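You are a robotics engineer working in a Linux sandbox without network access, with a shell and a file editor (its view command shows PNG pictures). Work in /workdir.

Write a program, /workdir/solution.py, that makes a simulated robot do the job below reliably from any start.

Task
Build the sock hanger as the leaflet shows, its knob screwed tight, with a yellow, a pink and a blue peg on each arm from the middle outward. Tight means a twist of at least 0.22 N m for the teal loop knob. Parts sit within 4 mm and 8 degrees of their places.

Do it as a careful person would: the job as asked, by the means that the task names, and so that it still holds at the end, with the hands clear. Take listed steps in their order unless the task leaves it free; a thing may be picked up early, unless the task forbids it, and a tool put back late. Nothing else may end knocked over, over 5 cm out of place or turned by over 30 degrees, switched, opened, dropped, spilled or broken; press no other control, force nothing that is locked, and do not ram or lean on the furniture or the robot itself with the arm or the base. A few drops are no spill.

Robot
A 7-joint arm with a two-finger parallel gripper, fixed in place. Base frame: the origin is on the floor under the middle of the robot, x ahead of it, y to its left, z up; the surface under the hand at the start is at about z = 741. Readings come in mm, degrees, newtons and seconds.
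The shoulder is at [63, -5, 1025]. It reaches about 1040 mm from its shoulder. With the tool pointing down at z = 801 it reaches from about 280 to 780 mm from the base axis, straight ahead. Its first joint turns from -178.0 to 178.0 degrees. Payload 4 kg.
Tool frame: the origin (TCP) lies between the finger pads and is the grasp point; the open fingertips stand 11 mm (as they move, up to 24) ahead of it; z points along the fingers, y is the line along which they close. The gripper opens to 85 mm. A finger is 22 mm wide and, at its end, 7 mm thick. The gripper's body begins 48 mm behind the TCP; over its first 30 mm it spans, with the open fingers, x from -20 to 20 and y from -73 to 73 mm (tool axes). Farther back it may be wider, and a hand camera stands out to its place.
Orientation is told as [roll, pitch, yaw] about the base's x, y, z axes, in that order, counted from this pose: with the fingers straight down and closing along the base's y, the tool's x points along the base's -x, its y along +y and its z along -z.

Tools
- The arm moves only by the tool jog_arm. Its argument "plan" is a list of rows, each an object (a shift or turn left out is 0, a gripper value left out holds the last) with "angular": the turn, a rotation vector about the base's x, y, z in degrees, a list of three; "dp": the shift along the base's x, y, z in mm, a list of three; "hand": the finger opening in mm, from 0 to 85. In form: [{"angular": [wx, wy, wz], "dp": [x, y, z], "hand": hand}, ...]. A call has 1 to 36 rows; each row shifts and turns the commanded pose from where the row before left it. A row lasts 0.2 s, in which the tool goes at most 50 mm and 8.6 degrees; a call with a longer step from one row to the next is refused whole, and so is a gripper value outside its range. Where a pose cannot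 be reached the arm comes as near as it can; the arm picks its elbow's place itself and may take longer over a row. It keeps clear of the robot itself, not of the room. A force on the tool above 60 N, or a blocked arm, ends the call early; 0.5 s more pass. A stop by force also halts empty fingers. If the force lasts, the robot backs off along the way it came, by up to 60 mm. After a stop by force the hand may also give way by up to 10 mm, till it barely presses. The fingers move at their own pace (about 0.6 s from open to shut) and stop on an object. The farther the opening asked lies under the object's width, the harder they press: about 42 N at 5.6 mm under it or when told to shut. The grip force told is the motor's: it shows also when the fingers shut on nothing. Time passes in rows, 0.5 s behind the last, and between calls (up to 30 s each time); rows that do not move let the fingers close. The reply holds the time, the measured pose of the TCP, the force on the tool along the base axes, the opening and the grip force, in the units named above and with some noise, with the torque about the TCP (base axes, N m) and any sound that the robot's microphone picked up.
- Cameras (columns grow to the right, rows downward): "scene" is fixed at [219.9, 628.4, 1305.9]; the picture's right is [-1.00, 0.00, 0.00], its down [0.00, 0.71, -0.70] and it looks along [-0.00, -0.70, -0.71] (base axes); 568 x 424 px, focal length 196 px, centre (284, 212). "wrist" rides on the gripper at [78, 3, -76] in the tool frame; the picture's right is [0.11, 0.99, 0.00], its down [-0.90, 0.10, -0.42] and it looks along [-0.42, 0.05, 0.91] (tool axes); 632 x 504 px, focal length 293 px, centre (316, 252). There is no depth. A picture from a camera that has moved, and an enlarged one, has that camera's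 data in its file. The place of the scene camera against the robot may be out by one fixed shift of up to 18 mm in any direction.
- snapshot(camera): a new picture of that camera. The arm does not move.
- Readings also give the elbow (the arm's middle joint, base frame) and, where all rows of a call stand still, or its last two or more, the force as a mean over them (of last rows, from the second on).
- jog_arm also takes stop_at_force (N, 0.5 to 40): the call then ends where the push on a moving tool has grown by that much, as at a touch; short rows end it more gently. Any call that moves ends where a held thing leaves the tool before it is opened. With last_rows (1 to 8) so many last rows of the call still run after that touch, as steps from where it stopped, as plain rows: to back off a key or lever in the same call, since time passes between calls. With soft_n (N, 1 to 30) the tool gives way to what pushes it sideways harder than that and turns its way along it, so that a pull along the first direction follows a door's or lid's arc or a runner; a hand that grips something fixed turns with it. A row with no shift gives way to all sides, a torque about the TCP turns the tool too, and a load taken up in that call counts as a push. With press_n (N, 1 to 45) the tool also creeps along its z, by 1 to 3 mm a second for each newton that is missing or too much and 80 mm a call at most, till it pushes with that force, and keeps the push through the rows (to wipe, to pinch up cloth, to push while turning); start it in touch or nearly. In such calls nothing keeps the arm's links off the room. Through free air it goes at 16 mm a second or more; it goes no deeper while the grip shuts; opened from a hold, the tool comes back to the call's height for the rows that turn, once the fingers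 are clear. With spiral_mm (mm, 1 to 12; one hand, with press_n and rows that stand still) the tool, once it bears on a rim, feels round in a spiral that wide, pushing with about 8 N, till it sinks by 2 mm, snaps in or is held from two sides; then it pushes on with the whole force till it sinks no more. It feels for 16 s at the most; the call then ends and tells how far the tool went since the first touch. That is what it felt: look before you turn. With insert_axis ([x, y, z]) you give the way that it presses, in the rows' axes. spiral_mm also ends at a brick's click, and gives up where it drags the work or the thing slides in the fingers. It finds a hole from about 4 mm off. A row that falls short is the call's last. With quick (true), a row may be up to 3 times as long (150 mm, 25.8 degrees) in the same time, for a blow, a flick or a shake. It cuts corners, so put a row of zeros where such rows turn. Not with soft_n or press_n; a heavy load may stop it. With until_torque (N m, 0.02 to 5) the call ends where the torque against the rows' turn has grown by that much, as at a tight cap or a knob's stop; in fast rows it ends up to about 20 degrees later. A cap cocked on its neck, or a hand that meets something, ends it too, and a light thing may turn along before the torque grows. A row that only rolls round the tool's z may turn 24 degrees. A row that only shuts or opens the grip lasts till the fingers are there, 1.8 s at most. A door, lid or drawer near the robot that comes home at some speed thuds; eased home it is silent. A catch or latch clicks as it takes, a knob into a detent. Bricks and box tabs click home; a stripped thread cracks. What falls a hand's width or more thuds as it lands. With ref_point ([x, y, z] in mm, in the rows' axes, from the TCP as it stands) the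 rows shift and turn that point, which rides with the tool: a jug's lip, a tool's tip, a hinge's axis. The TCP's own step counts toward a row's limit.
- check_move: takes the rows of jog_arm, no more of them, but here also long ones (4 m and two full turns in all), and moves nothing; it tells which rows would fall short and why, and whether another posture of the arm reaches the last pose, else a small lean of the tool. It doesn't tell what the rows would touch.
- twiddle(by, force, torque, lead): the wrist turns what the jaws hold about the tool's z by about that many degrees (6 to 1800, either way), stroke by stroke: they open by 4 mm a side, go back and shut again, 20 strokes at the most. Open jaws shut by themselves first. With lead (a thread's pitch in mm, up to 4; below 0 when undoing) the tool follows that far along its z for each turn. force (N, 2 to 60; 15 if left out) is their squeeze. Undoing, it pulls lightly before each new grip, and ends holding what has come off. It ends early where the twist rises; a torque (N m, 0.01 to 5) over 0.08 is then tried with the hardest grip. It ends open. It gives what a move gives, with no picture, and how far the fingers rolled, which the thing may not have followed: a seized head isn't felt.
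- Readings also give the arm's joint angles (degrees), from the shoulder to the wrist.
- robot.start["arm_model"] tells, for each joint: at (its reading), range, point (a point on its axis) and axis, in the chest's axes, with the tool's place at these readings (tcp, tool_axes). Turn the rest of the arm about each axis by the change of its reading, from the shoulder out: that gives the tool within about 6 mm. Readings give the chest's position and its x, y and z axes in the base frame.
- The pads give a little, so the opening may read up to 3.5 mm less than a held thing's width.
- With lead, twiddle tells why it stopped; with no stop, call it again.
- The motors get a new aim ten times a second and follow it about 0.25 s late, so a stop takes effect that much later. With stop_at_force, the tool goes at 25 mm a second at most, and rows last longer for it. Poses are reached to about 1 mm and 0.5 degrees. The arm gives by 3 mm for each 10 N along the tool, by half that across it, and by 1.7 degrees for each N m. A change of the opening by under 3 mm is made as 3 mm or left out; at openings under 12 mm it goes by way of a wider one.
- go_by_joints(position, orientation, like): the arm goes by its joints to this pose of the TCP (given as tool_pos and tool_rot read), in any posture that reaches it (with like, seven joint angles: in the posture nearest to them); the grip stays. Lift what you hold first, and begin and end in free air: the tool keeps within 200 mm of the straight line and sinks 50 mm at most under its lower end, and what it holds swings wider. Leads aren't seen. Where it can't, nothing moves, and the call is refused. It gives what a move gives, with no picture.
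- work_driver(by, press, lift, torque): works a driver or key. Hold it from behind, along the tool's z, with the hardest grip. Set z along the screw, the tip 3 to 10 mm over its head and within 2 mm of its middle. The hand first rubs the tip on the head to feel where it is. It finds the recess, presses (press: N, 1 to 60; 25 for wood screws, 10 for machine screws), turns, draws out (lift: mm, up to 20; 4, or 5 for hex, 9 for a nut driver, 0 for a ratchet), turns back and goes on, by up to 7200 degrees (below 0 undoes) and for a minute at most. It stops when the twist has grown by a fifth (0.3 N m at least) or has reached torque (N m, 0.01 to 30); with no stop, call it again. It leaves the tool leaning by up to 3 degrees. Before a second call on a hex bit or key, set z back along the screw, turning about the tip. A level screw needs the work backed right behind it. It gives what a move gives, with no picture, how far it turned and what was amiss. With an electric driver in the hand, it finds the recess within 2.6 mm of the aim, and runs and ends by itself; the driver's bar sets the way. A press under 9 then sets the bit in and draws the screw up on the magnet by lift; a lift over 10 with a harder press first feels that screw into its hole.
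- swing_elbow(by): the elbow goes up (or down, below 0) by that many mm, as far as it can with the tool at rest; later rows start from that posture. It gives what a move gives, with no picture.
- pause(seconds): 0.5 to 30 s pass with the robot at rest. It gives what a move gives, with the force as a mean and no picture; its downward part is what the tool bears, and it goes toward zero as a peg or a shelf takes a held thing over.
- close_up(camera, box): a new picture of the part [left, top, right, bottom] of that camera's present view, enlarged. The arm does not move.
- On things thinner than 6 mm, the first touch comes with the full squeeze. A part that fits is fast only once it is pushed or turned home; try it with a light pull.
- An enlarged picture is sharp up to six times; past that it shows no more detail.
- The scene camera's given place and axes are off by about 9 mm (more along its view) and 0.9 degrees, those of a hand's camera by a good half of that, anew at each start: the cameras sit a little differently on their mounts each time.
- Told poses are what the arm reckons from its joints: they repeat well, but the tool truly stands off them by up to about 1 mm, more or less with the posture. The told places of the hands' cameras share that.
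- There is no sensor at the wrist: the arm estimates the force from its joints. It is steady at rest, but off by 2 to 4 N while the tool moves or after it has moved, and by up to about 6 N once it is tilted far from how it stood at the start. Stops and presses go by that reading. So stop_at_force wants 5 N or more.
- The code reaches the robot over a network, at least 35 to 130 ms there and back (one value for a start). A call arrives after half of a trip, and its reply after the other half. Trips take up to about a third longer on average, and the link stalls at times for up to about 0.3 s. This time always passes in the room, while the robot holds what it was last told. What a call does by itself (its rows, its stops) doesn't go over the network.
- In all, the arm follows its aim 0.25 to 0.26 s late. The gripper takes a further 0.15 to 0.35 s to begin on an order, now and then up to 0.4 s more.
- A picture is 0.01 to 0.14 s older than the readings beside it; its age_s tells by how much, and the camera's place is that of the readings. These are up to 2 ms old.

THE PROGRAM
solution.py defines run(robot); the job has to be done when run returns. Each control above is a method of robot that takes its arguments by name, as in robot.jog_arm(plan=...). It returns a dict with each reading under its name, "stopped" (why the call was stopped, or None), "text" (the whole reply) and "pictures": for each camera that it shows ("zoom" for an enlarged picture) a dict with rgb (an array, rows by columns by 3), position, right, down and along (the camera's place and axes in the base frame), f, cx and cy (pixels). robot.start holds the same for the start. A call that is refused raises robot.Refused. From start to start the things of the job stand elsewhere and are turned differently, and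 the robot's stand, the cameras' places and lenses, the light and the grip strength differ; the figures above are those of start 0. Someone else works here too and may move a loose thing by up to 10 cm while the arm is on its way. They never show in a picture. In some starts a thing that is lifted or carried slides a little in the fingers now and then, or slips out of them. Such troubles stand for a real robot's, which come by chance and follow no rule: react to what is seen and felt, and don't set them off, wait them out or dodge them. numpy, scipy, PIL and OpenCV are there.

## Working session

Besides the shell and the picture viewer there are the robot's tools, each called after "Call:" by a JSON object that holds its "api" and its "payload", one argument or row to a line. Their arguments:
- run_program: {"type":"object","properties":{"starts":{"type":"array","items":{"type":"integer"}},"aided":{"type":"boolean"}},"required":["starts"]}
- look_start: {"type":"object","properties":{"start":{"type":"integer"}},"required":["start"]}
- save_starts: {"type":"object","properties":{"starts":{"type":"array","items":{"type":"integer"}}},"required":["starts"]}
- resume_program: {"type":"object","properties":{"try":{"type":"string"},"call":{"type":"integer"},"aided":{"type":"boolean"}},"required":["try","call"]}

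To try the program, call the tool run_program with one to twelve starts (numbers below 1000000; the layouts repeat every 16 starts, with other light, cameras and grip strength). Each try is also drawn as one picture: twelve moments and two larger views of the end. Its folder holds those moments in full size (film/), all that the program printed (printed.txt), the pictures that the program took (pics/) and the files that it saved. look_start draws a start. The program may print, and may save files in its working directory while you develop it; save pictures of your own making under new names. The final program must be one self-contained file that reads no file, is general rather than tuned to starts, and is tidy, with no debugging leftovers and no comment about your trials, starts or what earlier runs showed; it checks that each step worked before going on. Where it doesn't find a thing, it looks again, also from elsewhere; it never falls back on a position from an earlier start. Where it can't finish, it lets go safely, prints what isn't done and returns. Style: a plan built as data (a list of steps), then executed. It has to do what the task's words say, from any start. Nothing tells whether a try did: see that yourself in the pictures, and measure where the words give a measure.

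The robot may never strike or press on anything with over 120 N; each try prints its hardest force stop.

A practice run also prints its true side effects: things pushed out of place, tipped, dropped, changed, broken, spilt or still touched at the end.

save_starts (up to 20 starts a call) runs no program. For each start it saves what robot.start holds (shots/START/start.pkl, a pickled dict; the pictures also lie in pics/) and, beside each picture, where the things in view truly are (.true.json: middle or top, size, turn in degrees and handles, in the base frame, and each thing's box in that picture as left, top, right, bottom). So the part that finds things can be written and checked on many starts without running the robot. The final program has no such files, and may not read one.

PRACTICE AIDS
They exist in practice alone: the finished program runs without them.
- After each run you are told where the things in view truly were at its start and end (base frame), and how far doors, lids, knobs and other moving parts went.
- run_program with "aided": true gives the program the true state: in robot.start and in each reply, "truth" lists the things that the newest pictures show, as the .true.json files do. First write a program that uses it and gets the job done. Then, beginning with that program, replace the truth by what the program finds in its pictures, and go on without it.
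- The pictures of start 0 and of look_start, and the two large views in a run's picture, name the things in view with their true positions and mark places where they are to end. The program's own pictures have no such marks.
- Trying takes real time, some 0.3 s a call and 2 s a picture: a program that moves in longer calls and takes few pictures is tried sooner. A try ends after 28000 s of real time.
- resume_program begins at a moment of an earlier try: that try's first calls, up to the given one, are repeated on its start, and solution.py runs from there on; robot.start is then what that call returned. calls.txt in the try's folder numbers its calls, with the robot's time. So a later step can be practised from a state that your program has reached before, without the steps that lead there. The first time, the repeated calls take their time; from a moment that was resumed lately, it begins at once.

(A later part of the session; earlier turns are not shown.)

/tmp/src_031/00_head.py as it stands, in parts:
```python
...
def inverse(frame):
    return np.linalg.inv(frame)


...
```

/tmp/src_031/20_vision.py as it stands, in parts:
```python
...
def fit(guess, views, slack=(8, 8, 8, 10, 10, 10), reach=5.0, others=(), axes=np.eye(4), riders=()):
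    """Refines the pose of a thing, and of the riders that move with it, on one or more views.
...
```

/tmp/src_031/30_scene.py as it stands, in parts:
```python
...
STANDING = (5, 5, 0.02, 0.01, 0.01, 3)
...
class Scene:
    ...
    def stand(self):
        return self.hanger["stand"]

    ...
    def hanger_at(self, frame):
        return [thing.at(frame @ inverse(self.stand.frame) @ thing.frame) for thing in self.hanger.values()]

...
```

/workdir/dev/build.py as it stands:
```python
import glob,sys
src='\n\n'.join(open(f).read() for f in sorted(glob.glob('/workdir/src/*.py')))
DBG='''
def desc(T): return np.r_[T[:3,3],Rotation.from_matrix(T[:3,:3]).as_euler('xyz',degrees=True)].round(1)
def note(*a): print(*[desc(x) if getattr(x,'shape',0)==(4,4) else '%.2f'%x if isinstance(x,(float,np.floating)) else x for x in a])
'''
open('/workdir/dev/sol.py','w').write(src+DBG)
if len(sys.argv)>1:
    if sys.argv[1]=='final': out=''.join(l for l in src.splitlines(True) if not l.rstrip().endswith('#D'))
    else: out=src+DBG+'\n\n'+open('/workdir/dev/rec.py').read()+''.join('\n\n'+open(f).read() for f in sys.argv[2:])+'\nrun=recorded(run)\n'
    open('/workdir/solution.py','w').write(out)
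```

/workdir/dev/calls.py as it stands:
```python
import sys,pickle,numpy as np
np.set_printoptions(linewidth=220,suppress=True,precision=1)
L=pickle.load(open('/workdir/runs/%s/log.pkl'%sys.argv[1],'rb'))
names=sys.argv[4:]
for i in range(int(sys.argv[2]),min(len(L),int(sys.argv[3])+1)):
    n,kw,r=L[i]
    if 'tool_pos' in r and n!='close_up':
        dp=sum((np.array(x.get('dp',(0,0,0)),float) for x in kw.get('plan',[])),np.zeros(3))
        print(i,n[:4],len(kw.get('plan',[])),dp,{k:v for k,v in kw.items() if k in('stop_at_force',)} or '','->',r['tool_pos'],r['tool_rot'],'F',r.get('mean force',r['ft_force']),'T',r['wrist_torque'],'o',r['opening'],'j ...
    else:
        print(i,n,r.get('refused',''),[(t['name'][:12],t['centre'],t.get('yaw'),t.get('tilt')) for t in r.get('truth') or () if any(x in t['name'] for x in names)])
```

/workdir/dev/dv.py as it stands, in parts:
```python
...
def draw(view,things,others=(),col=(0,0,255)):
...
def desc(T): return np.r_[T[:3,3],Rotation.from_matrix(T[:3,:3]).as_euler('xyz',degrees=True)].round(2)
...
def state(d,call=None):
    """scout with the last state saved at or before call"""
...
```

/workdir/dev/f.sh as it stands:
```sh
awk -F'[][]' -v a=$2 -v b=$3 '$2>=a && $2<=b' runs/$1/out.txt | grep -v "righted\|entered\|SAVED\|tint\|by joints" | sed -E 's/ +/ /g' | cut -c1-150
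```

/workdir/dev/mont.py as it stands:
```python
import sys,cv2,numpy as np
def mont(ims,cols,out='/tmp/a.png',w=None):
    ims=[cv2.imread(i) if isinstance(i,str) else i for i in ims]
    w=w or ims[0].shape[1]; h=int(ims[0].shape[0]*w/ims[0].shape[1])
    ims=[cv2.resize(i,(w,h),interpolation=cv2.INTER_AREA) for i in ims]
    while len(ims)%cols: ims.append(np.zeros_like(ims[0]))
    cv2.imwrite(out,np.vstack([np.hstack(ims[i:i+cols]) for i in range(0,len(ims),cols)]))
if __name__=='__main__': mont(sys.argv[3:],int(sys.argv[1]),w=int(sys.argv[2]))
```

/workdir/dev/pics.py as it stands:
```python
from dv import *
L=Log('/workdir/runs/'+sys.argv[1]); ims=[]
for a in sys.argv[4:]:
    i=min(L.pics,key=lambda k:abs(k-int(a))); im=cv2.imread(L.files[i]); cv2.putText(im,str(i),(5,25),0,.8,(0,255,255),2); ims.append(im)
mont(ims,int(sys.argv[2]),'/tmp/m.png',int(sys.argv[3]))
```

```bash
cd /workdir; awk -F'[][]' '$2>=560 && $2<=735' runs/031_start88/out.txt | sed -E 's/ +/ /g' | cut -c1-150; python3 dev/pics.py 031_start88 3 600 624 628 640 649 653 690
```

```text
[560] held [ 0. 0.1 -0.1 0.1 0.2 -0. ] 0.86 12.20 
[560] host [ 0.2 0.2 -0.6 0.1 -0.1 -0.1] 0.90
[563] entered 3.50 [ 0.53 0.39 -3.2 ] [-0.76 -1.02 -0.53]
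[564] entered 6 [ 0.33 0.49 -5.6 ] [-0.21 -1.21 -0.05]
[569] pressed 3 6.32 9.51
[570] down 1 [-0.7 -0.9 1.3 -0.2 -0. -0. ] [-0.37 -0.11 5.94]
[573] sighting pink peg on arm 2 [-0.9 -0.3 1.6 -0.4 -0.4 -0.5] 0.99
[573] SAVED pink peg
[573] take pink peg [391.9 -81. 818.6 0. -0. 88.1] grip [ 0. 0. 26.5 -180. 0. -90. ] 11.88 0.00 10
[577] hanger [-1.9 -0.9 -0. 0. 0. -0.5] 1.00
[579] seen [ 0.6 -0.2 -0. 0. 0. 5.7] 1.00
[584] shut 12.20 [ 0.7 -0.2 -0.7 -0. 0.2 0.4] [-0.23 -0.86 1.24]
[589] hanger [-0.5 -0.6 0. -0. 0. 0.1] 0.76
[591] held [ 0.2 -1.7 0.8 0.8 -0.1 0. ] 0.88 12.20 
[591] host [ 0.2 0.3 -0.8 -0.1 -0. -0.8] 1.00
[593] held [ 0. -0.7 0.7 0.5 0.1 0. ] 0.76 12.20 
[593] host [-0.1 -0.2 -0.6 -0.1 -0.1 0.1] 1.00
[596] entered 3.50 [-0.37 0.18 -2.94] [-0.15 -0.84 0.66]
[597] entered 6 [-0.17 0.08 -5.74] [ 0.43 -0.94 0.75]
[600] pressed 1 7.48 8.17
[601] down 1 [-0.1 -0.2 2.7 -0.1 -0. 0.3] [-0.07 -0.91 5.11]
[604] sighting pink peg on arm 3 [ 0.5 -1.9 2.7 -1.3 0.1 179.9] 0.98
[607] hanger [-0.4 -0.7 0. -0. 0. 0.2] 0.64
[612] sighting pink peg on arm 3 [ -0.2 -4. 1.9 -1.9 -0.8 179.6] 0.82
[612] push home pink peg 1.93
[616] hanger [ 0.6 0.1 -0. -0. 0. -0.1] 0.81
[622] pressed 3 3.46 8.87
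[627] hanger [-0.3 -0.2 -0. -0. 0. -0. ] 0.78
[632] sighting pink peg on arm 3 [ 0.1 -3.4 1.6 0.6 0.8 -0.3] 0.83
[632] push home pink peg 1.61
[636] hanger [ 0. 0.2 -0. -0. 0. 0. ] 0.81
[643] pressed 4 3.26 9.49
[648] hanger [-0.2 -0.1 -0. -0. 0. -0. ] 0.80
[653] sighting pink peg on arm 3 [ 0. -3.1 1.6 0.6 0.7 -0.1] 0.83
[653] Trying again to hang a pink peg in each middle slot, as the pink peg on arm 3 is not in its place.
[656] hanger [ 0.2 0.3 -0. 0. 0. -0.1] 0.77
[663] track rack [-0.2 1.2 0. -0. 0.1 0.1] 0.53
[663] SAVED pink peg
[663] take pink peg [393.6 -31.3 818.6 0. -0. 88.1] grip [ 0. 0. 26.5 -180. 0. -90. ] 11.88 0.00 10
[669] by joints [0.7, 3.0, 6.8, 92.0, -0.4, 85.2, 4.1] [-5.37 2.99 0. 92.09 -0.01 84.94 3.44] None
[671] hanger [-0.4 0.1 -0. 0. 0. -1.3] 0.99
[673] seen [ 0.4 -0.5 -0. 0. 0. 9.4] 0.98
[678] shut 12.20 [ 0.2 -0.1 -0.1 0.4 0.3 0.4] [-1.2 -1.44 0.09]
[683] hanger [ 0. 0. 0. 0. -0. 0.2] 0.70
[685] held [-0.2 -0.9 0.1 -2.4 -1.6 -0.2] 0.67 12.20 
[685] host [ 0.3 -0.6 -0.3 -0.1 0. -1.5] 0.99
[686] creep stop (np.float64(9.851021664939125), np.float64(1.4560065210325615)) [-0.21 -0.71 0.39] [ 0.1 -1.6 1. ] [0.1, -1.6, 1.0]
[687] creep stop (np.float64(9.658039643171762), np.float64(0.9518172789672994)) [-0.21 -0.71 0.39] [-0.4 -1. 1.7] [-0.4, -1.0, 1.7]
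[689] held [ 0.1 -1.1 0.5 0.8 -0.2 -0. ] 0.82 12.20 
[692] hanger [-0. 0.2 0. -0. 0. -0.1] 0.78
[694] held [ 0.1 -0.2 0. -2.8 0.1 0. ] 0.79 12.20 
[694] host [-0. -0.2 -0.3 -0. 0.1 -0. ] 0.98
[695] creep stop (np.float64(9.87279080355865), np.float64(1.6844788273508877)) [-1.02 -1.64 3.96] [-0.6 -0.5 3.5] [-0.6, -0.5, 3.5]
[696] creep stop (np.float64(10.113576751103983), np.float64(0.9725357207780694)) [-1.02 -1.64 3.96] [-1. -0.8 3. ] [-1.0, -0.8, 3.0]
[698] held [ 0.1 -0.2 0.1 -2.8 0.2 0. ] 0.75 12.20 
[701] hanger [ 0.1 -0.1 0. -0. 0. 0. ] 0.79
[703] held [ 0.1 -0.2 0.1 -3. 0.2 0. ] 0.71 12.20 
[703] host [-0. -0.4 -0.1 -0.1 0. 0.3] 0.99
[704] creep stop (np.float64(9.899781737178474), np.float64(1.306877617179639)) [-0.26 -1.28 2.64] [-0.2 -1.1 3.1] [-0.2, -1.1, 3.1]
[705] creep stop (np.float64(9.99999454311556), np.float64(0.9643177488185121)) [-0.26 -1.28 2.64] [ 0.8 -0.5 2.6] [0.8, -0.5, 2.6]
[707] held [ 0. -0. 0.1 -0.9 0. 0. ] 0.67 12.20 
[710] hanger [ 0. 0.1 0. -0. 0. -0.1] 0.77
[712] held [ 0. -0.1 0.1 -1.1 -0. -0. ] 0.78 12.20 
[712] host [ 0.1 -0. -0.1 -0.1 0. 0.1] 0.99
[713] creep stop (np.float64(10.126243089299415), np.float64(0.7496300963805345)) [ 0.22 -1.27 4. ] [ 0. -2.3 2.2] [0.0, -2.3, 2.2]
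[714] creep stop (np.float64(10.137855549482483), np.float64(0.36060598359468565)) [ 0.22 -1.27 4. ] [ 0.7 -1.6 3. ] [0.7, -1.6, 3.0]
[716] held [-0. 0.1 -0.1 0.8 -0.2 0. ] 0.84 12.20 
[716] Trying again to hang a pink peg in each middle slot, as the pink peg does not go in.
[716] set down [ 390.2 -130.8 818.6 0. -0. 88.1]
[719] hanger [-1.1 0.1 -0. 0. -0. -0.2] 0.78
[721] held [-0.1 0.6 -0.4 2.8 -0.2 -0. ] 0.89 12.20 
[723] held [-0. 0.2 -0.2 -0.4 -0.1 -0. ] 0.85 12.20 
[726] entered 3.50 [ 0.38 -0.27 -4.27] [-0.21 -1.14 1.17]
[727] entered 6 [ 0.68 -0.37 -6.37] [ 0.06 -0.81 0.06]
[733] pressed 4 5.05 12.48
[734] down 1 [-0.5 -0.6 0. 0.2 -0. 0. ] [-0.61 -0.22 3.43]
```

View /tmp/m.png

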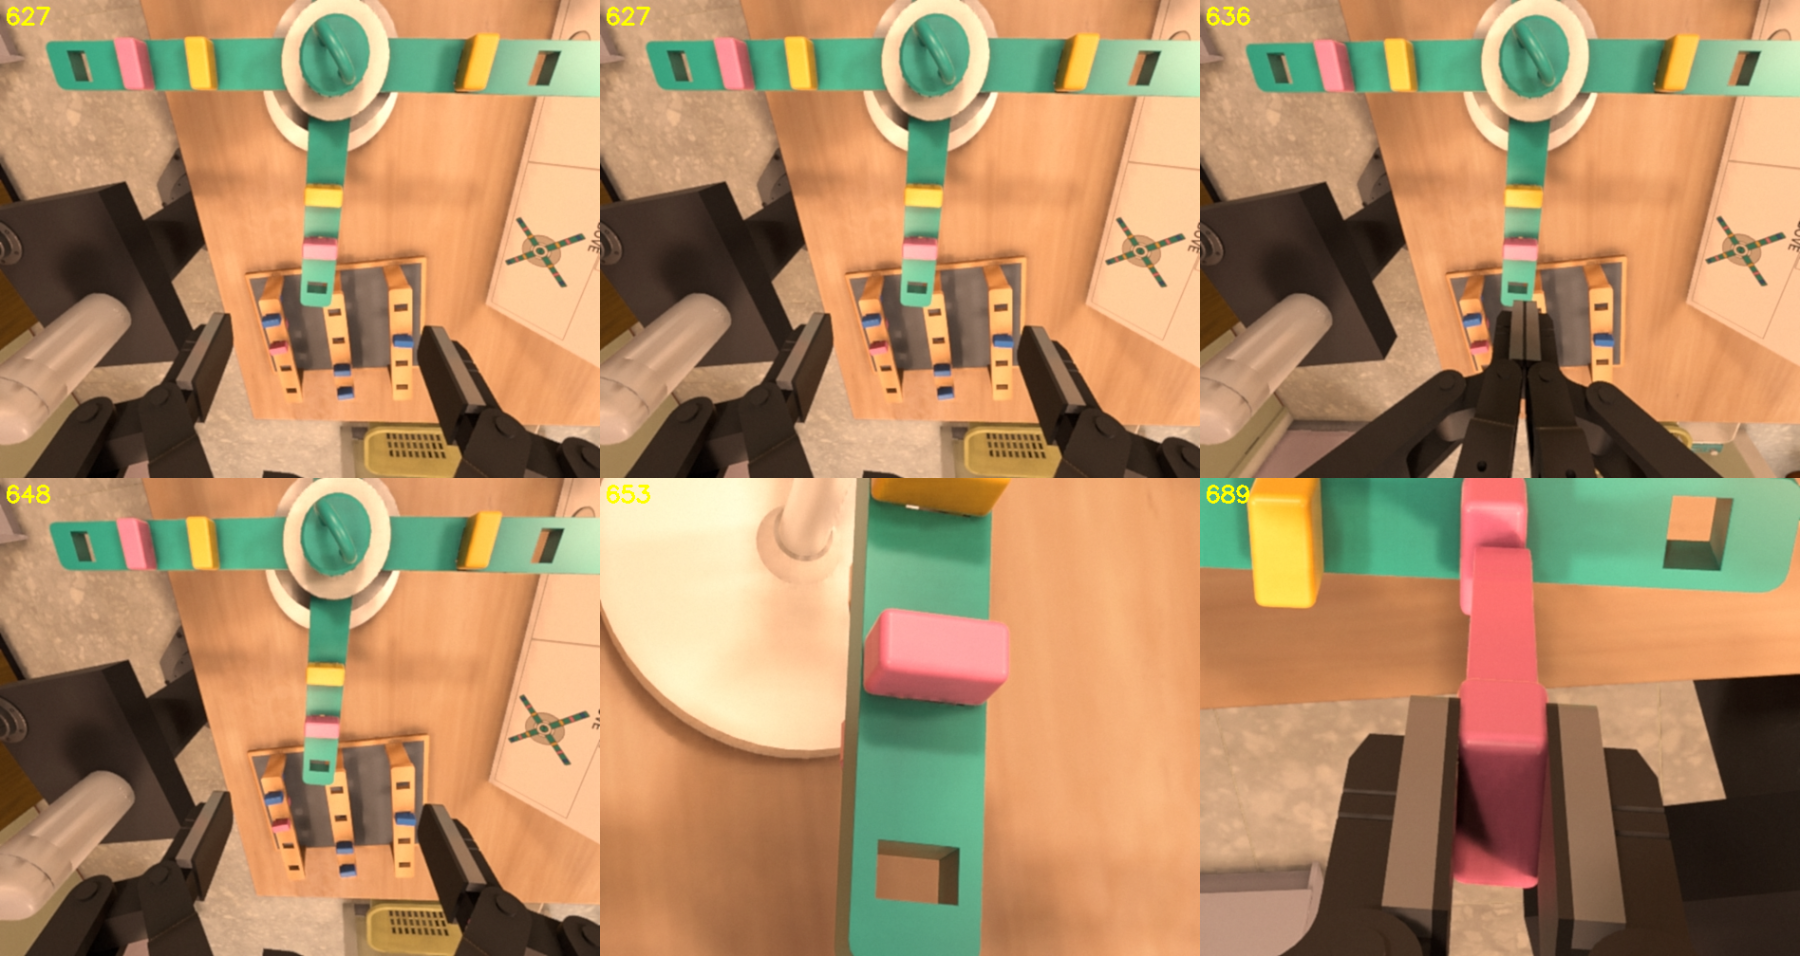

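```bash
cd /workdir; cat src/65_planner.py; sh dev/f.sh 031_start95 195 330; sh dev/f.sh 031_start88 150 175;
```

```text
# ---------------------------------------------------------------- choosing grips

BACK = 55.0


@dataclass(eq=False)
class Goal:
    """The frame in which a part is to be let go, and the one in which it will come to rest."""
    frame: np.ndarray
    settled: np.ndarray = None
    cost: float = 0.0


@dataclass(eq=False)
class Move:
    part: Thing
    grip: Grip
    goal: Goal = None
    cost: float = 0.0


class Planner:
    """Chooses grips that are in reach and clear of the surroundings at both ends of a move."""

    def __init__(self, reach, scene):
        self.reach, self.scene = reach, scene

    def lift_of(self, part):
        return self.scene.scale * SHANK_LENGTH + 8 if self.scene.hangs(part) else 44

    def free_way(self, tool, opening, *but):
        return (all(self.scene.clearance(hand_at(tool @ shift(z=-back), opening), *but) > 0.7 for back in (0, 25, BACK))
                and self.scene.clearance(self.reach.forearm(tool)) > 5)

    def play(self, part, grip):
        """The widest gap beside each finger with which the hand gets to that grip, or 0."""
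        scene, tool = self.scene, part.frame @ grip.frame
        lifts = [shift(z=share * self.lift_of(part)) for share in (0, 0.5, 1)]
        if (any(scene.clearance(hand_at(lift @ tool, grip.width), part) < 0.7 for lift in lifts)
                or any(scene.clearance(part.at(lift @ part.frame), part, *scene.fixtures.values()) < -1.5 for lift in lifts[1:])
                or part.clearance(hand_at(tool, grip.width + 14)) < 1):
            return 0
        return next((play for play in (10, 7, 5, 3.5, 2.5) if self.free_way(tool, grip.width + 3 * play, part)), 0)

    def drop(self, move):
        """How far over its goal the part must be let go for the fingers to stay clear."""
        def free(drop):
            return self.free_way(shift(z=drop) @ move.goal.frame @ grip.frame, grip.width + 12, move.part)

        grip = move.grip.closed
        return next(filter(free, (1, 2.5, 5, 8, 11))) if free(11) else np.inf

    def effort(self, tools):
        """The strain on the arm at each of a stack of frames; infinite where the wrist would meet the table."""
        strain = np.maximum(self.reach.strain(tools), self.reach.strain(shift(z=60) @ tools))
        body = np.vstack([solid.points for solid in hand_shape(0).extras])
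        lowest = tools[:, 2, 3] + (tools[:, 2, :3] @ body.T).min(1)
        return np.where((tools[:, 2, 2] < 0.1) & (lowest > self.scene.table), strain, np.inf)

    def takings(self, part, grips):
        """Costs and grips with which the hand reaches the part from above."""
        tools = part.frame @ np.array([grip.frame for grip in grips])
        return [(grip.cost + effort, grip) for grip, tool, effort in zip(grips, tools, self.effort(tools))
                if tool[2, 2] < -0.4 and effort < np.inf]

    def can_take(self, part):
        kind = self.scene.kinds[part.kind]
        return any(self.play(part, grip) for _, grip in self.takings(part, kind.grips + kind.holds))

    def puttings(self, part, grip, goals, cost=0.0):
        """Costs and moves that bring the part, so gripped, to goals within reach."""
        costs = cost + self.effort(np.reshape([goal.frame for goal in goals], (-1, 4, 4)) @ grip.closed.frame)
        moves = (Move(part, grip, goal, goal.cost + cost) for goal, cost in zip(goals, costs) if cost < np.inf)
        return [(move.cost, move) for move in moves]

    def choose(self, parts, goals, holds=(), onward=lambda goal: 0):
        """The easiest move of one of the parts to one of the goals, counting what comes after it, or None."""
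        @functools.cache
        def squeeze(part, grip):
            play = self.play(part, grip)
            return (10 - play) / 6 if play else np.inf

        options = [option for part in parts for cost, grip in self.takings(part, [*self.scene.kinds[part.kind].grips, *holds])
                   for option in self.puttings(part, grip, goals, cost)]
        return cheapest(options, lambda move: squeeze(move.part, move.grip), lambda move: onward(move.goal),
                        lambda move: self.drop(move) / 10)

    def redirect(self, move, goals):
        """The move with the same grip to the easiest of the goals, or None."""
        return cheapest(self.puttings(move.part, move.grip, goals), lambda other: self.drop(other) / 10)

    def flat_spots(self):
        """Points on the tray's floor, and the handiest ones on the table between the fixtures."""
        scene, spots = self.scene, []
        taken = np.vstack([carry(thing.frame, thing.shape.wire)[::3, :2] for thing in scene.things()])
        grid = np.array(list(itertools.product(*map(np.arange, taken.min(0), taken.max(0), (20, 20)))))
        room = np.minimum(cdist(grid, taken).min(1), 30 + scene.inland(grid))
        stretch = np.abs(np.linalg.norm(grid - self.reach.shoulder[:2], axis=1) - 550)
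        for number in np.argsort(stretch / 4 - room):
            if room[number] > 55 and all(np.linalg.norm(grid[number] - spot[:2]) > 70 for spot in spots):
                spots.append(np.r_[grid[number], scene.table])
        bays = ((WALL_NEAR + WALL_FAR) / 2, (WALL_FAR + MAT_LENGTH / 2) / 2)
        return spots[:5] + list(carry(scene.fixtures["tray"].frame, [(x, y, 0) for x in bays for y in (-60, 0, 60)]))

    def resting_places(self, part):
        """Goals on the tray and on the table where the part has room to lie."""
        def laid(lie, bridging):
            shape = Shape("teal", part.shape.solids[:1]) if bridging else part.shape
            return shift(*-carry(lie, shape.middle)[:2], 0.5 - carry(lie, shape.points)[:, 2].min()) @ lie

        def fits(frame):
            return tray.clearance(part.at(frame)) > 0.3 and scene.clearance(part.at(shift(z=8) @ frame), part, tray) > 8

        scene, kind, tray, goals = self.scene, self.scene.kinds[part.kind], self.scene.fixtures["tray"], []
        flats = [shift(*spot) @ turn(z=bearing(tray.frame[:3, 0]) + yaw) for spot in self.flat_spots() for yaw in range(0, 360, 30)]
        bridges = [tray.frame @ shift(*scene.scale * np.array([(WALL_NEAR + WALL_FAR) / 2, y, WALL_HEIGHT]))
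                   @ turn(z=way + skew) @ shift(-7) for y in (-60, -20, 20, 60) for way in (0, 180) for skew in (0, -20, 20)]
        for lie in kind.lies:
            spin = min((turn(z=spin) for spin in kind.spins), key=lambda spin: round(angle((lie.released @ spin)[2, :3], part.frame[2, :3]) / 9))
            released, settled = (laid(way @ spin, lie.bridging) for way in (lie.released, lie.settled))
            goals += [Goal(base @ released, base @ settled, lie.cost) for base in (bridges if lie.bridging else flats)
                      if fits(base @ released) and (not lie.bridging or fits(base @ settled))]
        return goals

    def stops(self, part):
        """All goals at which the part can be left: its resting places, and for a peg the rack's vacant hooks."""
        scene, rack = self.scene, self.scene.fixtures["rack"]
        return self.resting_places(part) + [Goal(hook @ turn(z=spin), hook) for hook in scene.hooks(rack) for spin in (0, 180)
                                            if part.kind in PEGS and scene.clearance(part.at(hook), part, rack) > 3]

    def without(self, *parts):
        """A planner for the scene as it will be once these loose parts are gone."""
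        scene = copy.copy(self.scene)
        scene.loose, scene.hanger = [part for part in scene.loose if part not in parts], dict(scene.hanger)
        return Planner(self.reach, scene)

    def stopover(self, part, goals, later=None):
        """The first move of the shortest chain that brings the part to one of the goals, or None.

        The moves after the first are made in the scene of the planner later.
        """
        @functools.cache
        def onward(stop, stops_left):
            if stops_left:
                better = [other for other in stops if other.cost < max(stop.cost, 4)]
                move = later.choose([part.at(stop.settled)], better, safe, lambda other: onward(other, stops_left - 1))
            else:
                move = later.choose([part.at(stop.settled)], goals)
            return np.inf if move is None else 0 if stops_left else move.cost / 2

        later, stops, holds = (later or self).without(part), self.stops(part), self.scene.kinds[part.kind].holds
        safe = [hold for hold in holds if hold.cost < CHANCY]
        moves = (self.choose([part], stops, first, functools.partial(onward, stops_left=count))
                 for first, count in itertools.product((safe, holds), range(3)))
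        return next(filter(None, moves), None)

    def carrying(self, handle, site):
        """The grip on that part of the hanger by which it can be carried to the site, or None."""
        def room(share):
            frame = shift(*share * (site - here)[:3, 3]) @ here @ turn(z=share * turn_between(here, site)[2])
            return min(other.clearance(thing) for thing in scene.hanger_at(frame) for other in others)

        scene, here = self.scene, self.scene.stand.frame
        others = scene.things(*scene.hanger.values(), *scene.on_foot())
        if min(map(room, np.linspace(0.2, 1, 5))) < min(8, room(0) - 0.5):
            return None
        options = [(cost + self.reach.strain(site @ inverse(here) @ handle.frame @ grip.frame), grip)
                   for cost, grip in self.takings(handle, scene.kinds[handle.kind].grips) if grip.frame[2, 2] < -0.9]
        return cheapest(options, lambda grip: 0 if self.free_way(handle.frame @ grip.frame, 85, handle) else np.inf)

    def sidestep(self, handle, parts, goals):
        """A site near by for the hanger, with which one of the parts can be brought to its goal, or None."""
        scene, here = self.scene, self.scene.stand.frame
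        for offset, yaw in itertools.product([np.zeros(3), *circle(45, 0, 8), *circle(90, 0, 12)], (0, -20, 20, -40, 40)):
            site = shift(*offset) @ here @ turn(z=yaw)
            if scene.inland(site[:3, 3]) > 45 and self.carrying(handle, site):
                way, later = site @ inverse(here), self.without(*scene.on_foot())
                later.scene.hanger = dict(zip(scene.hanger, scene.hanger_at(site)))
                aims = [Goal(way @ goal.frame) for goal in goals]
                freed = filter(later.can_take, (part.at(way @ part.frame) if part in scene.on_foot() else part for part in parts))
                if any(later.choose([part], aims) or later.stopover(part, aims) for part in freed):
                    return site
        return None
[197] held [-0.2 0.2 16.6 -0. 16.5 -0.3] 0.90 25.70 
[197] down 5 [-0.3 -0.7 22. 0.3 16.6 -0.1] [-0.57 1.97 3.68]
[199] held [-0.7 -0. 9.8 0. 12.3 -0.1] 0.99 25.70 
[202] hanger [ 0. 0. 0. 0. 0. -0.] 0.00
[206] hanger sought [ 0.4 0.7 -0. -0. 0. -0.8] 0.97
[209] held [-1.3 -0.2 -3.1 -0.1 0.4 0.2] 0.88 25.10 
[209] host [-0. -1.3 -0. -0. -0. 0.2] 0.93
[211] held [ 0.3 -0. -0.1 -0.1 -0. -0. ] 0.96 25.10 
[211] host [ 0.3 -0.3 -0. -0. -0. 0.7] 0.87
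[216] creep stop (np.float64(12.282519795557258), np.float64(0.1219863871755816)) [-0.28 0.24 1.52] [-2.2 1.2 4.2] [-2.2, 1.2, 4.2]
[217] creep stop (np.float64(10.494716939594019), np.float64(1.0440295567447968)) [-0.28 0.24 1.52] [-3.2 0.8 1.5] [-3.2, 0.8, 1.5]
[218] held [-0. 0. 0. 0. 0. 0.] 0.00 25.70 
[218] down 5 [ 0.3 -0.1 16.6 -0.3 1.4 -0.7] [-2.92 0.56 -0.02]
[220] held [ 0.4 -0.1 -3.4 -0.1 0.1 0.1] 1.00 25.70 
[223] hanger [ 0. 0. 0. -0. 0. -0.] 0.00
[227] hanger sought [-0.5 1.4 -0. -0. 0. -0.9] 0.99
[230] held [ 2.5 -0.1 -3.3 0.1 -2.6 0.2] 0.94 25.70 
[230] host [ 0. -0.2 -0. 0. -0. 0.5] 0.96
[232] held [ 0.8 0.1 0.2 -0.2 -1.4 -0.1] 1.00 25.70 
[232] host [ 0.2 -0.3 -0. -0. 0. -0. ] 0.92
[236] stir 6 [-1.33 1.01 -4.36] [-4.55 1.18 3.69]
[238] creep stop (np.float64(3.371845462768188), np.float64(0.3162277298936361)) [-0.02 -0.34 0.91] [-4.03 -0.07 6.39] [-0.9, -0.2, 3.3]
[239] held [-0. 0. -0. -0. 0. -0.] 0.00 25.70 
[239] down 5 [ 0.2 -0.7 8.5 -0.2 0.4 0.1] [-4.01 0.27 5.48]
[242] sighting arm 2 [ 0.1 4.6 -0.1 0.2 -0.1 -4.1] 0.00
[245] hanger [-0.7 0.2 -0. 0. 0. -0.6] 0.15
[249] hanger sought [ 0. 0.1 -0. 0. -0. -0.6] 0.70
[253] sighting arm 2 [ 1.3 9.7 -2. -1.9 -0.8 -6. ] 0.02
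[253] Trying again to set the four arms into the hub, as the arm 2 is not in its place.
[255] hanger [-0.3 0.6 -0. 0. -0. -0.1] 0.97
[259] sighting arm 1 [ 0.2 -0.5 0.8 -0.4 0.3 1.3] 0.00
[259] sighting arm 2 [ 0.2 -0.5 0.2 -0. 0.1 -0. ] 0.00
[266] stock arm [ 529.9 467.3 757.6 -160.4 -5.7 -58.1] 0.94
[266] take arm [492.7 694. 772.2 1.1 2.1 -20.1] grip [ 60.7 -6.1 21.7 -157.8 -18.6 -7.4] 27.96 3.38 10
[271] seen [ 0.4 0.3 1.4 -0.4 0.2 0.3] 0.74
[276] shut 27.50 [-0.3 0. -0.6 0.2 -0.2 -0.2] [-0.88 1.46 -2.03]
[277] set down [489.4 584.3 776.5 -0.1 -0. 16.5]
[281] held [-0.3 -0.5 1.6 -0.6 -0.4 -0.1] 0.78 27.50 
[292] take arm [490.3 583.7 776.1 -0.3 0.1 15.8] grip [ 11.4 0. 26.8 180. 12. 180. ] 25.51 0.07 10
[296] hanger [-0. 0.1 0. -0. -0. -0. ] 1.00
[298] seen [ 0.9 1.3 -0.9 -0.1 -0.8 -0.1] 0.00
[298] Trying again to set the four arms into the hub, as the arm does not lie as expected.
[301] hanger [-0. 0.2 0. -0. 0. -0.1] 1.00
[305] sighting arm 1 [ 0.2 -1.7 1.9 -0.4 1. 1.9] 0.00
[305] sighting arm 2 [ 0.3 0.5 0.3 0. 0. -0.4] 0.00
[312] track tray [ 0.4 -0.3 -0.4 0. -0. -0.1] 0.61
[312] stock arm [492.9 643.2 787.1 179.6 0.1 1.4] 1.00
[312] take arm [ 529.8 467.2 758.1 -158.9 -5.7 -58. ] grip [ 35. -0. -13.5 0. 0. 180. ] 25.51 0.58 10
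[316] hanger [-0.3 0.3 0. -0. -0. -0. ] 1.00
[318] seen [-0.1 0.1 0.2 0.6 0.1 -0. ] 1.00
[323] shut 25.70 [ 0.3 0.2 0.2 -0.1 0. 0.1] [-0.76 0.92 -0.64]
[324] set down [ 557.3 380.4 751.1 -180. 0. -153.5]
[325] Trying again to set the four arms into the hub, as the arm slipped out of the fingers.
[328] hanger [-0.4 0.9 -0. -0. -0. -0.1] 1.00
[155] track tray [-0.3 0.2 -0.3 0.1 -0.1 -0. ] 0.65
[155] take arm [458.8 553.5 787.4 -0.1 0.4 -28.7] grip [ 14. 0. 25. 180. 0. 180.] 25.81 0.00 10
[159] hanger [-0.7 -0.9 0. 0. -0. -0.2] 0.83
[161] seen [-0.1 0.1 -0.7 -0.1 -0.1 -0. ] 1.00
[165] creep stop (np.float64(3.243153798672154), np.float64(0.776164330009827)) [ 1.03 -1.35 0.44] [-1.47 -1.87 4.26] [-1.3, -1.5, 1.3]
[167] shut 0.00 [ 0.6 0. 0.4 -0.1 -0.2 0.1] [-0.01 -1.8 2.1 ]
[169] Trying again to set the four arms into the hub, as the fingers did not get the arm.
[172] hanger [-0.8 -1. 0. 0. -0. -0.2] 0.85
```

```bash
cd /workdir; sh dev/f.sh 031_start95 85 197; python3 dev/pics.py 031_start95 4 480 160 165 185 190 197 199 211 218 220 232 239 242
```

```text
[85] sighting arm 4 [1.3 0.2 0. 0. 2. 0. ] 1.00
[85] take arm [463.7 515.6 775.1 -6.3 -0.1 -4.4] grip [ 14. 0. 25. 180. 0. 180.] 25.51 0.00 10
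[89] hanger [-0.5 -0.5 -0. -0. -0. -0.2] 1.00
[91] seen [-0.2 0.7 0.2 5.5 -0.1 -0. ] 0.94
[96] shut 25.70 [-0.7 -0.3 -0.1 -0.2 -0.4 -0.3] [-0.79 -0.06 0.87]
[98] Trying again to set the four arms into the hub, as the arm slipped out of the fingers.
[100] hanger [-0.3 -0.8 0. -0. -0. -0.2] 1.00
[104] sighting arm 1 [ 0.1 -0.2 1.1 -0.2 0.6 1. ] 0.00
[104] sighting arm 2 [ 0.3 -0.1 0.4 -0.1 0.3 0.3] 0.00
[104] sighting arm 3 [-0.3 -2.3 0.1 -0. -0.1 1.2] 0.00
[122] stock arm [410.5 311.2 751.6 -90. 0.2 -16.1] 0.96
[122] take arm [410.5 311.2 752.3 -90. 0.2 -16.1] grip [ 32. -18. 5.8 90. 0. 180. ] 11.59 1.53 10
[126] hanger [-0.5 -0.2 -0. 0. 0. 0.1] 1.00
[128] seen [-0.9 0.6 0.1 -0. -0. -0.1] 0.99
[133] shut 11.60 [ 0.7 0.7 -0.4 0.1 -0.3 0.2] [0.8 1.23 0.55]
[137] hanger [-0.2 -0.1 -0. 0. 0. -0.1] 1.00
[139] held [-0. 0.7 -0.2 -0.7 0.3 -0.3] 1.00 11.60 
[139] host [ 0.2 -0.2 0. -0. 0. -0.2] 0.99
[141] held [ 0.2 0.3 -0. -0.1 0. -0.1] 1.00 11.60 
[141] host [-0.1 -0.4 0. -0. 0. -0. ] 0.97
[147] held [-0.1 -0.1 -0. -0. -0. 0. ] 1.00 11.60 
[147] down 1 [-0.3 -0.2 0.1 -0. -0.2 -0.2] [ 0.64 -1.03 0.38]
[150] sighting arm 3 [ 0.3 -0.3 1.2 1.2 2.2 0.4] 1.00
[150] take arm [472.8 631.3 776. -0.2 0.1 -11.6] grip [ 52.8 0. 22.6 180. 35. 180. ] 25.51 1.60 10
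[154] hanger [-0.2 -0.2 0. -0. -0. 0.1] 0.93
[156] seen [-0.5 0.2 -0.2 0.3 -0.1 -0. ] 1.00
[161] shut 25.70 [-0.1 -0.3 -0.2 -0.2 -0.2 -0. ] [ 1.02 1.6 -0.22]
[166] hanger [-0.1 0.8 0. -0. -0. 0.1] 0.60
[168] held [-0.5 0.1 -8.6 0.3 -0.4 0.1] 0.99 25.10 
[168] host [-0.3 -0.5 -0. -0. -0. 0.7] 0.98
[170] held [ 0.2 -0. -0.1 -0.1 -0. -0. ] 0.99 25.10 
[170] host [ 0. 0. -0. -0. 0. 0.] 0.98
[176] held [-0.5 0.3 14.3 0.1 14. -0.4] 1.00 25.70 
[176] down 5 [ 4.9 -0.2 19.2 -0.1 13.8 -0.1] [-1.05 2.29 1.7 ]
[178] held [-0.1 0.3 8.8 0.3 14. -0.1] 0.52 25.70 
[181] hanger [ 0. 0. 0. 0. 0. -0.] 0.00
[185] hanger sought [ 0.4 0.5 -0. -0. 0. -0.6] 0.95
[188] held [ 0.8 -0.3 -6.8 0.1 -4.2 0.2] 1.00 25.70 
[188] host [-0.2 -0.4 -0. 0. 0. 0.6] 0.97
[190] held [-0. -0. -0. -0.1 0. 0. ] 1.00 25.70 
[190] host [-0. -0.4 -0. -0. 0. 0.2] 0.97
[194] stir 6 [-0.11 1.53 -4.25] [-2.88 1.36 4.09]
[197] held [-0.2 0.2 16.6 -0. 16.5 -0.3] 0.90 25.70 
[197] down 5 [-0.3 -0.7 22. 0.3 16.6 -0.1] [-0.57 1.97 3.68]
```

View /tmp/m.png

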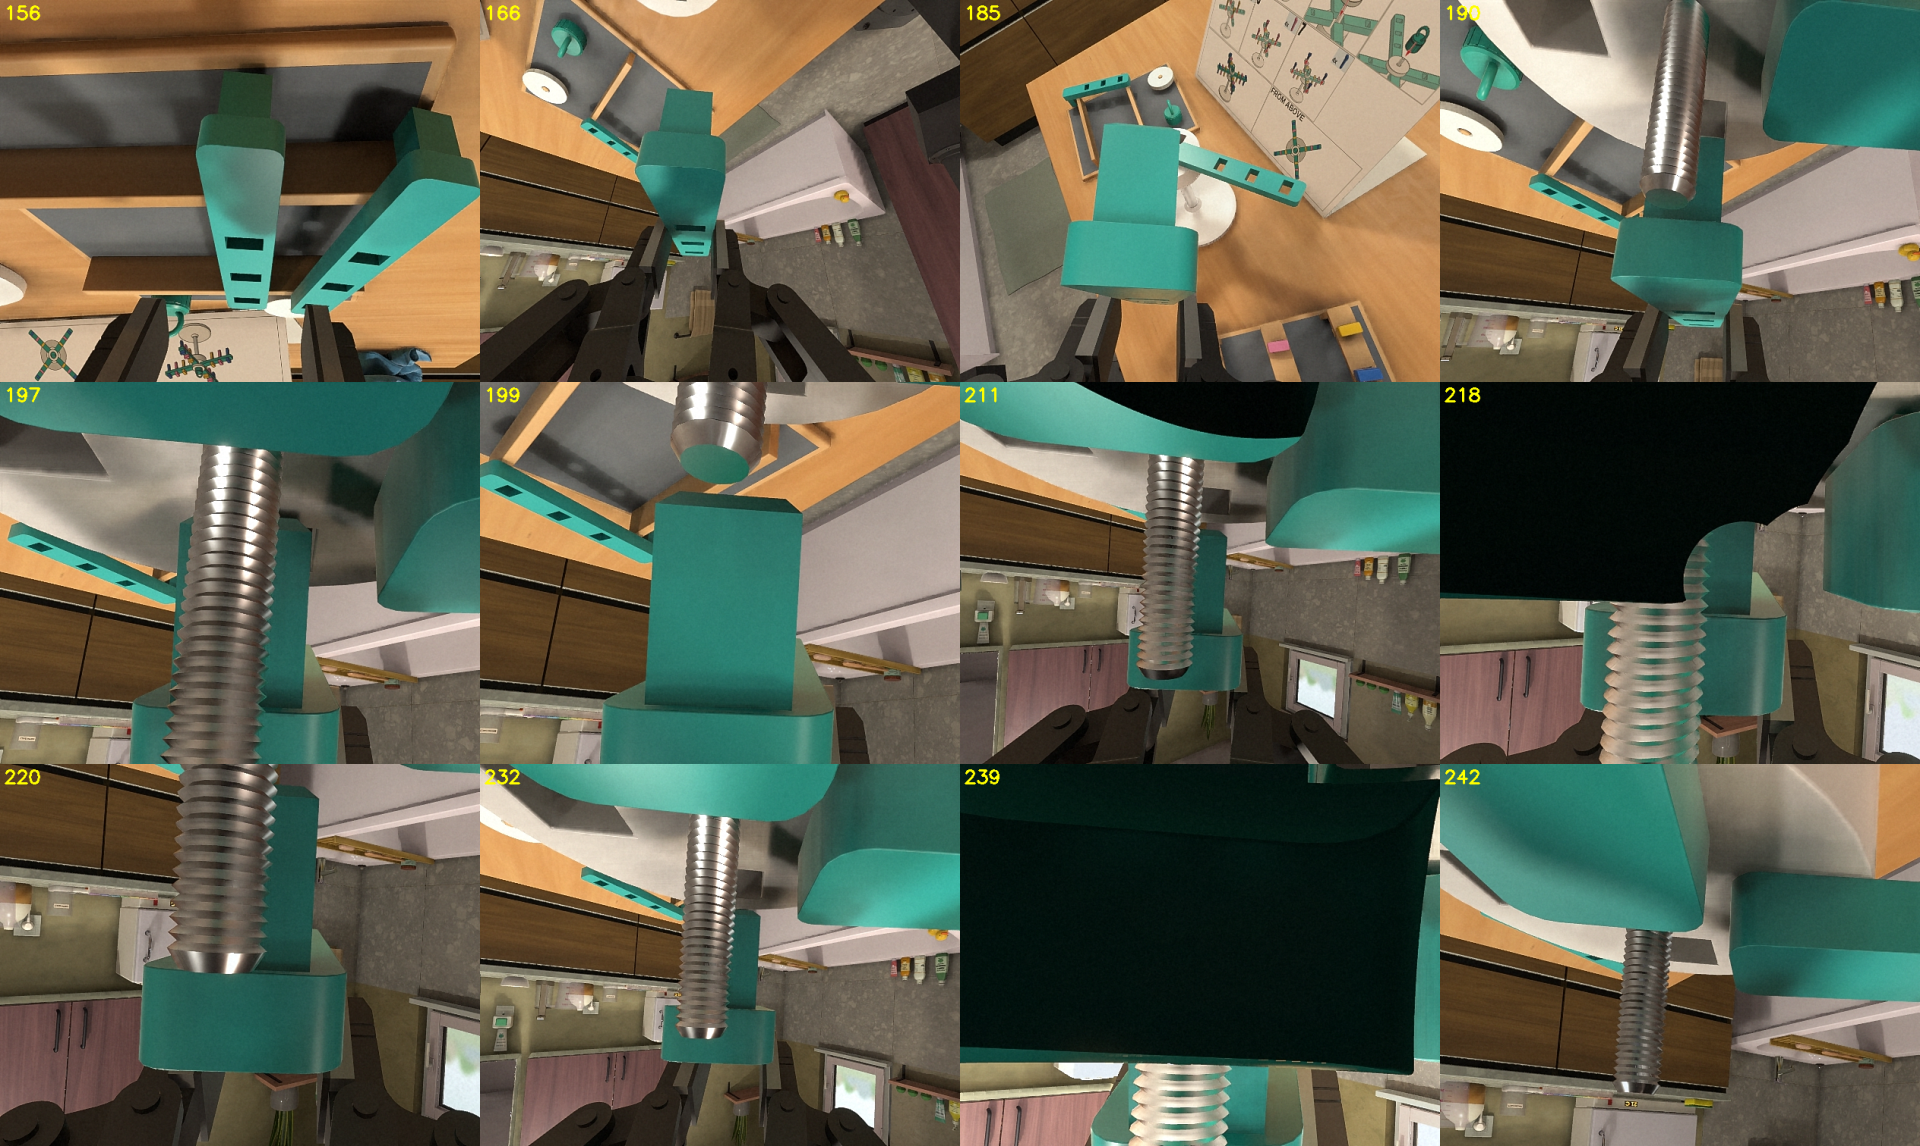

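```bash
cd /workdir; cat > dev/t81.py <<'E'
import glob,re,collections,numpy as np
nums=lambda s:[float(x) for x in re.findall(r'-?\d+\.\d*',s)]
st=collections.defaultdict(list); hq=collections.defaultdict(list)
for d in sorted(glob.glob('/workdir/runs/02[4689]_*')+glob.glob('/workdir/runs/03*_*')):
    cur=None
    for l in open(d+'/out.txt'):
        if '] take ' in l:
            kind=l.split('take ')[1].split(' [')[0]; n=nums(l); cur=dict(kind=kind,g=tuple(round(x) for x in n[6:12]),w=n[12],hosts=0,stirs=0,at=d[-11:]+l[:l.index(']')+1])
        elif cur and '  held' in l: cur['q']=nums(l)[6]
        elif cur and '  host' in l: cur['hosts']+=1
        elif cur and '  stir' in l: cur['stirs']+=1
        elif cur and '  down' in l and 'peg' not in cur['kind']: hq[cur['kind']].append((cur['q'],cur['at']))
        elif cur and ('sighting' in l or 'Trying' in l or 'set down' in l):
            if cur['hosts']:
                g=cur['g']; key=(cur['kind'],'thin' if cur['w']<15 else 'wide',round(g[0]/15)*15,g[4],abs(g[5])>90) if cur['kind']=='arm' else (cur['kind'].split()[-1],)
                st[key].append(cur)
            cur=None
for k in sorted(st,key=str): print(k,len(st[k]),'stirred',sum(c['stirs']>0 for c in st[k]),'retried',[c['at'] for c in st[k] if c['hosts']>2][:8])
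for k in hq: print(k,sorted(hq[k])[:8])
E
python3 dev/t81.py
```

```text
('arm', 'thin', 105, 0, False) 2 stirred 2 retried []
('arm', 'thin', 105, 0, True) 2 stirred 1 retried ['029_start71[196]']
('arm', 'thin', 30, 0, True) 4 stirred 0 retried []
('arm', 'thin', 60, 0, True) 2 stirred 1 retried []
('arm', 'wide', 105, -12, False) 1 stirred 0 retried []
('arm', 'wide', 105, 24, True) 1 stirred 0 retried []
('arm', 'wide', 15, -12, False) 1 stirred 0 retried []
('arm', 'wide', 15, -12, True) 9 stirred 0 retried []
('arm', 'wide', 15, -24, True) 1 stirred 1 retried []
('arm', 'wide', 15, 0, False) 2 stirred 0 retried []
('arm', 'wide', 15, 0, True) 111 stirred 14 retried []
('arm', 'wide', 15, 12, False) 5 stirred 0 retried []
('arm', 'wide', 15, 12, True) 70 stirred 3 retried []
('arm', 'wide', 15, 24, True) 34 stirred 3 retried []
('arm', 'wide', 30, 0, True) 2 stirred 0 retried []
('arm', 'wide', 45, -12, False) 1 stirred 1 retried []
('arm', 'wide', 45, -35, True) 3 stirred 0 retried []
('arm', 'wide', 45, 0, True) 8 stirred 1 retried []
('arm', 'wide', 45, 12, True) 4 stirred 1 retried []
('arm', 'wide', 45, 35, True) 8 stirred 0 retried []
('arm', 'wide', 60, 0, True) 3 stirred 1 retried []
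('arm', 'wide', 60, 35, True) 7 stirred 2 retried ['031_start95[150]']
('arm', 'wide', 75, 0, True) 7 stirred 0 retried []
('arm', 'wide', 75, 12, True) 2 stirred 0 retried ['026_start47[152]']
('arm', 'wide', 75, 24, True) 1 stirred 0 retried []
('cover',) 69 stirred 5 retried []
('knob',) 69 stirred 37 retried ['024_start43[371]', '026_start51[251]', '030_start75[370]', '031_start91[237]']
('peg',) 810 stirred 3 retried ['024_start32[658]', '030_start75[531]', '030_start81[311]', '031_start88[663]', '031_start88[746]', '031_start88[820]', '031_start88[899]', '031_start88[976]']
arm [(0.0, '031_start95[150]'), (0.0, '031_start95[150]'), (0.35, '026_start45[218]'), (0.57, '029_start71[326]'), (0.62, '028_start57[68]'), (0.63, '029_start71[196]'), (0.64, '029_start71[196]'), (0.66, '029_start68[63]')]
cover [(0.71, '026_start48[157]'), (0.79, '028_start64[161]'), (0.79, '030_start80[168]'), (0.79, '030_start86[240]'), (0.81, '029_start70[273]'), (0.84, '026_start55[161]'), (0.85, '028_start62[183]'), (0.86, '026_start54[224]')]
knob [(0.68, '029_start56[220]'), (0.75, '028_start64[189]'), (0.78, '028_start52[237]'), (0.78, '031_start88[275]'), (0.79, '026_start48[184]'), (0.79, '028_start62[213]'), (0.79, '031_start79[240]'), (0.8, '024_start32[233]')]
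```

```bash
cd /workdir; cat > dev/t82.py <<'E'
from dv import *
S=state('031_start95',150); sc=S.scene
print(desc(sc.stand.frame))
ims=[]
for c in (168,170,176,188,190,197):
    v=S.v(c); stand,*riders=sc.hanger_at(sc.stand.frame)
    for sl in (STANDING,(5,5,1.5,.01,.01,3),(5,5,3,1,1,3)):
        f=fit(stand,[v],sl,5,[],riders=riders); print(c,desc(inverse(sc.stand.frame)@f.frame),round(f.quality,2))
    ims.append(draw(v,[f]))
mont(ims,3,'/tmp/m.png',632)
E
python3 dev/t82.py; python3 dev/calls.py 031_start95 166 177
```

```text
[637.82 307.87 901.39  -0.01   0.    38.08]
168 [-0.38  0.39 -0.   -0.   -0.    0.85] 0.81
168 [-0.28  0.63 -0.3   0.   -0.    0.83] 0.81
168 [-0.24  0.74 -0.54  0.32 -0.06  0.72] 0.8
170 [-0.36  0.42 -0.   -0.   -0.    0.86] 0.82
170 [-0.24  0.76 -0.43  0.   -0.    0.81] 0.8
170 [-0.22  0.86 -0.66  0.3  -0.1   0.68] 0.81
176 [-0.17  0.09 -0.   -0.    0.    1.29] 0.78
176 [-0.14  0.48 -0.35  0.   -0.    1.05] 0.78
176 [-0.16  0.72 -0.73  0.5  -0.1   0.86] 0.77
188 [-0.18  0.51 -0.   -0.    0.    0.88] 0.94
188 [-0.13  0.93 -0.35  0.   -0.    0.8 ] 0.94
188 [-0.15  1.06 -0.64  0.52 -0.18  0.63] 0.94
190 [-0.15  0.12 -0.   -0.    0.    1.01] 0.9
190 [-0.06  0.64 -0.46  0.   -0.    0.95] 0.9
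190 [-0.05  0.76 -0.7   0.43 -0.07  0.82] 0.9
197 [ 0.51 -0.79 -0.   -0.   -0.    1.02] 0.81
197 [ 0.16  0.73 -0.64  0.   -0.    0.4 ] 0.82
197 [ 0.03  0.98 -0.93  0.49 -0.32  0.02] 0.83
166 close_up  []
167 jog_ 5 [ 16.9   7.2 -76.7]  -> [590.0, 368.6, 963.2] [0.0, -35.3, 128.0] F [-1.56, -0.34, 0.06] T [0.08, -0.18, -0.27] o 25.1 j [ 17  61  -9  32 -26  97 -75]  
168 close_up  []
169 jog_ 3 [-1.1 -0.9 -0.3] {'stop_at_force': 7.0} -> [589.4, 368.0, 963.7] [0.0, -34.8, 129.0] F [-0.06, 0.18, 0.84] T [-0.06, 0.02, -0.15] o 25.1 j [ 18  61  -8  31 -26  98 -75]  
170 close_up  []
171 jog_ 3 [-0.4 -0.4 -4.8] {'stop_at_force': 7.0} -> [588.8, 367.6, 958.9] [0.0, -34.8, 129.0] F [-1.42, 0.52, 1.08] T [-0.01, 0.01, -0.21] o 25.1 j [ 18  61  -8  33 -26  97 -74]  
172 jog_ 3 [ 0.2  0.  -2. ] {'stop_at_force': 7.0} -> [588.9, 367.8, 956.9] [0.0, -34.8, 129.0] F [-1.75, -0.48, 0.25] T [0.16, -0.07, -0.25] o 25.1 j [ 18  61  -8  33 -26  97 -74]  
173 jog_ 5 [ 0.   0.  -4.5]  -> [588.8, 368.0, 953.5] [-0.1, -34.6, 129.1] F [-1.43, 1.24, 2.52] T [-0.07, -0.25, -0.19] o 25.1 j [ 18  61  -8  33 -26  96 -74]  
174 jog_ 4 [ 0.   0.  -2.5]  -> [588.0, 368.7, 950.7] [-0.1, -34.8, 129.3] F [-2.77, 1.3, 3.03] T [0.17, -0.1, -0.21] o 25.1 j [ 18  61  -8  34 -26  96 -73]  
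175 jog_ 5 [  0.    0.  -13.3] {'stop_at_force': 7} -> [585.7, 371.8, 937.6] [-0.2, -35.0, 129.5] F [-3.82, 3.59, 4.73] T [0.4, 0.17, -0.21] o 25.7 j [ 18  61  -9  36 -26  94 -72]  
176 close_up  []
177 jog_ 5 [ 0.  0. 26.]  -> [588.8, 367.1, 963.1] [-0.1, -34.7, 129.2] F [0.15, -1.5, -0.57] T [0.3, 0.17, -0.21] o 25.7 j [ 18  61  -8  32 -26  97 -74]  
```

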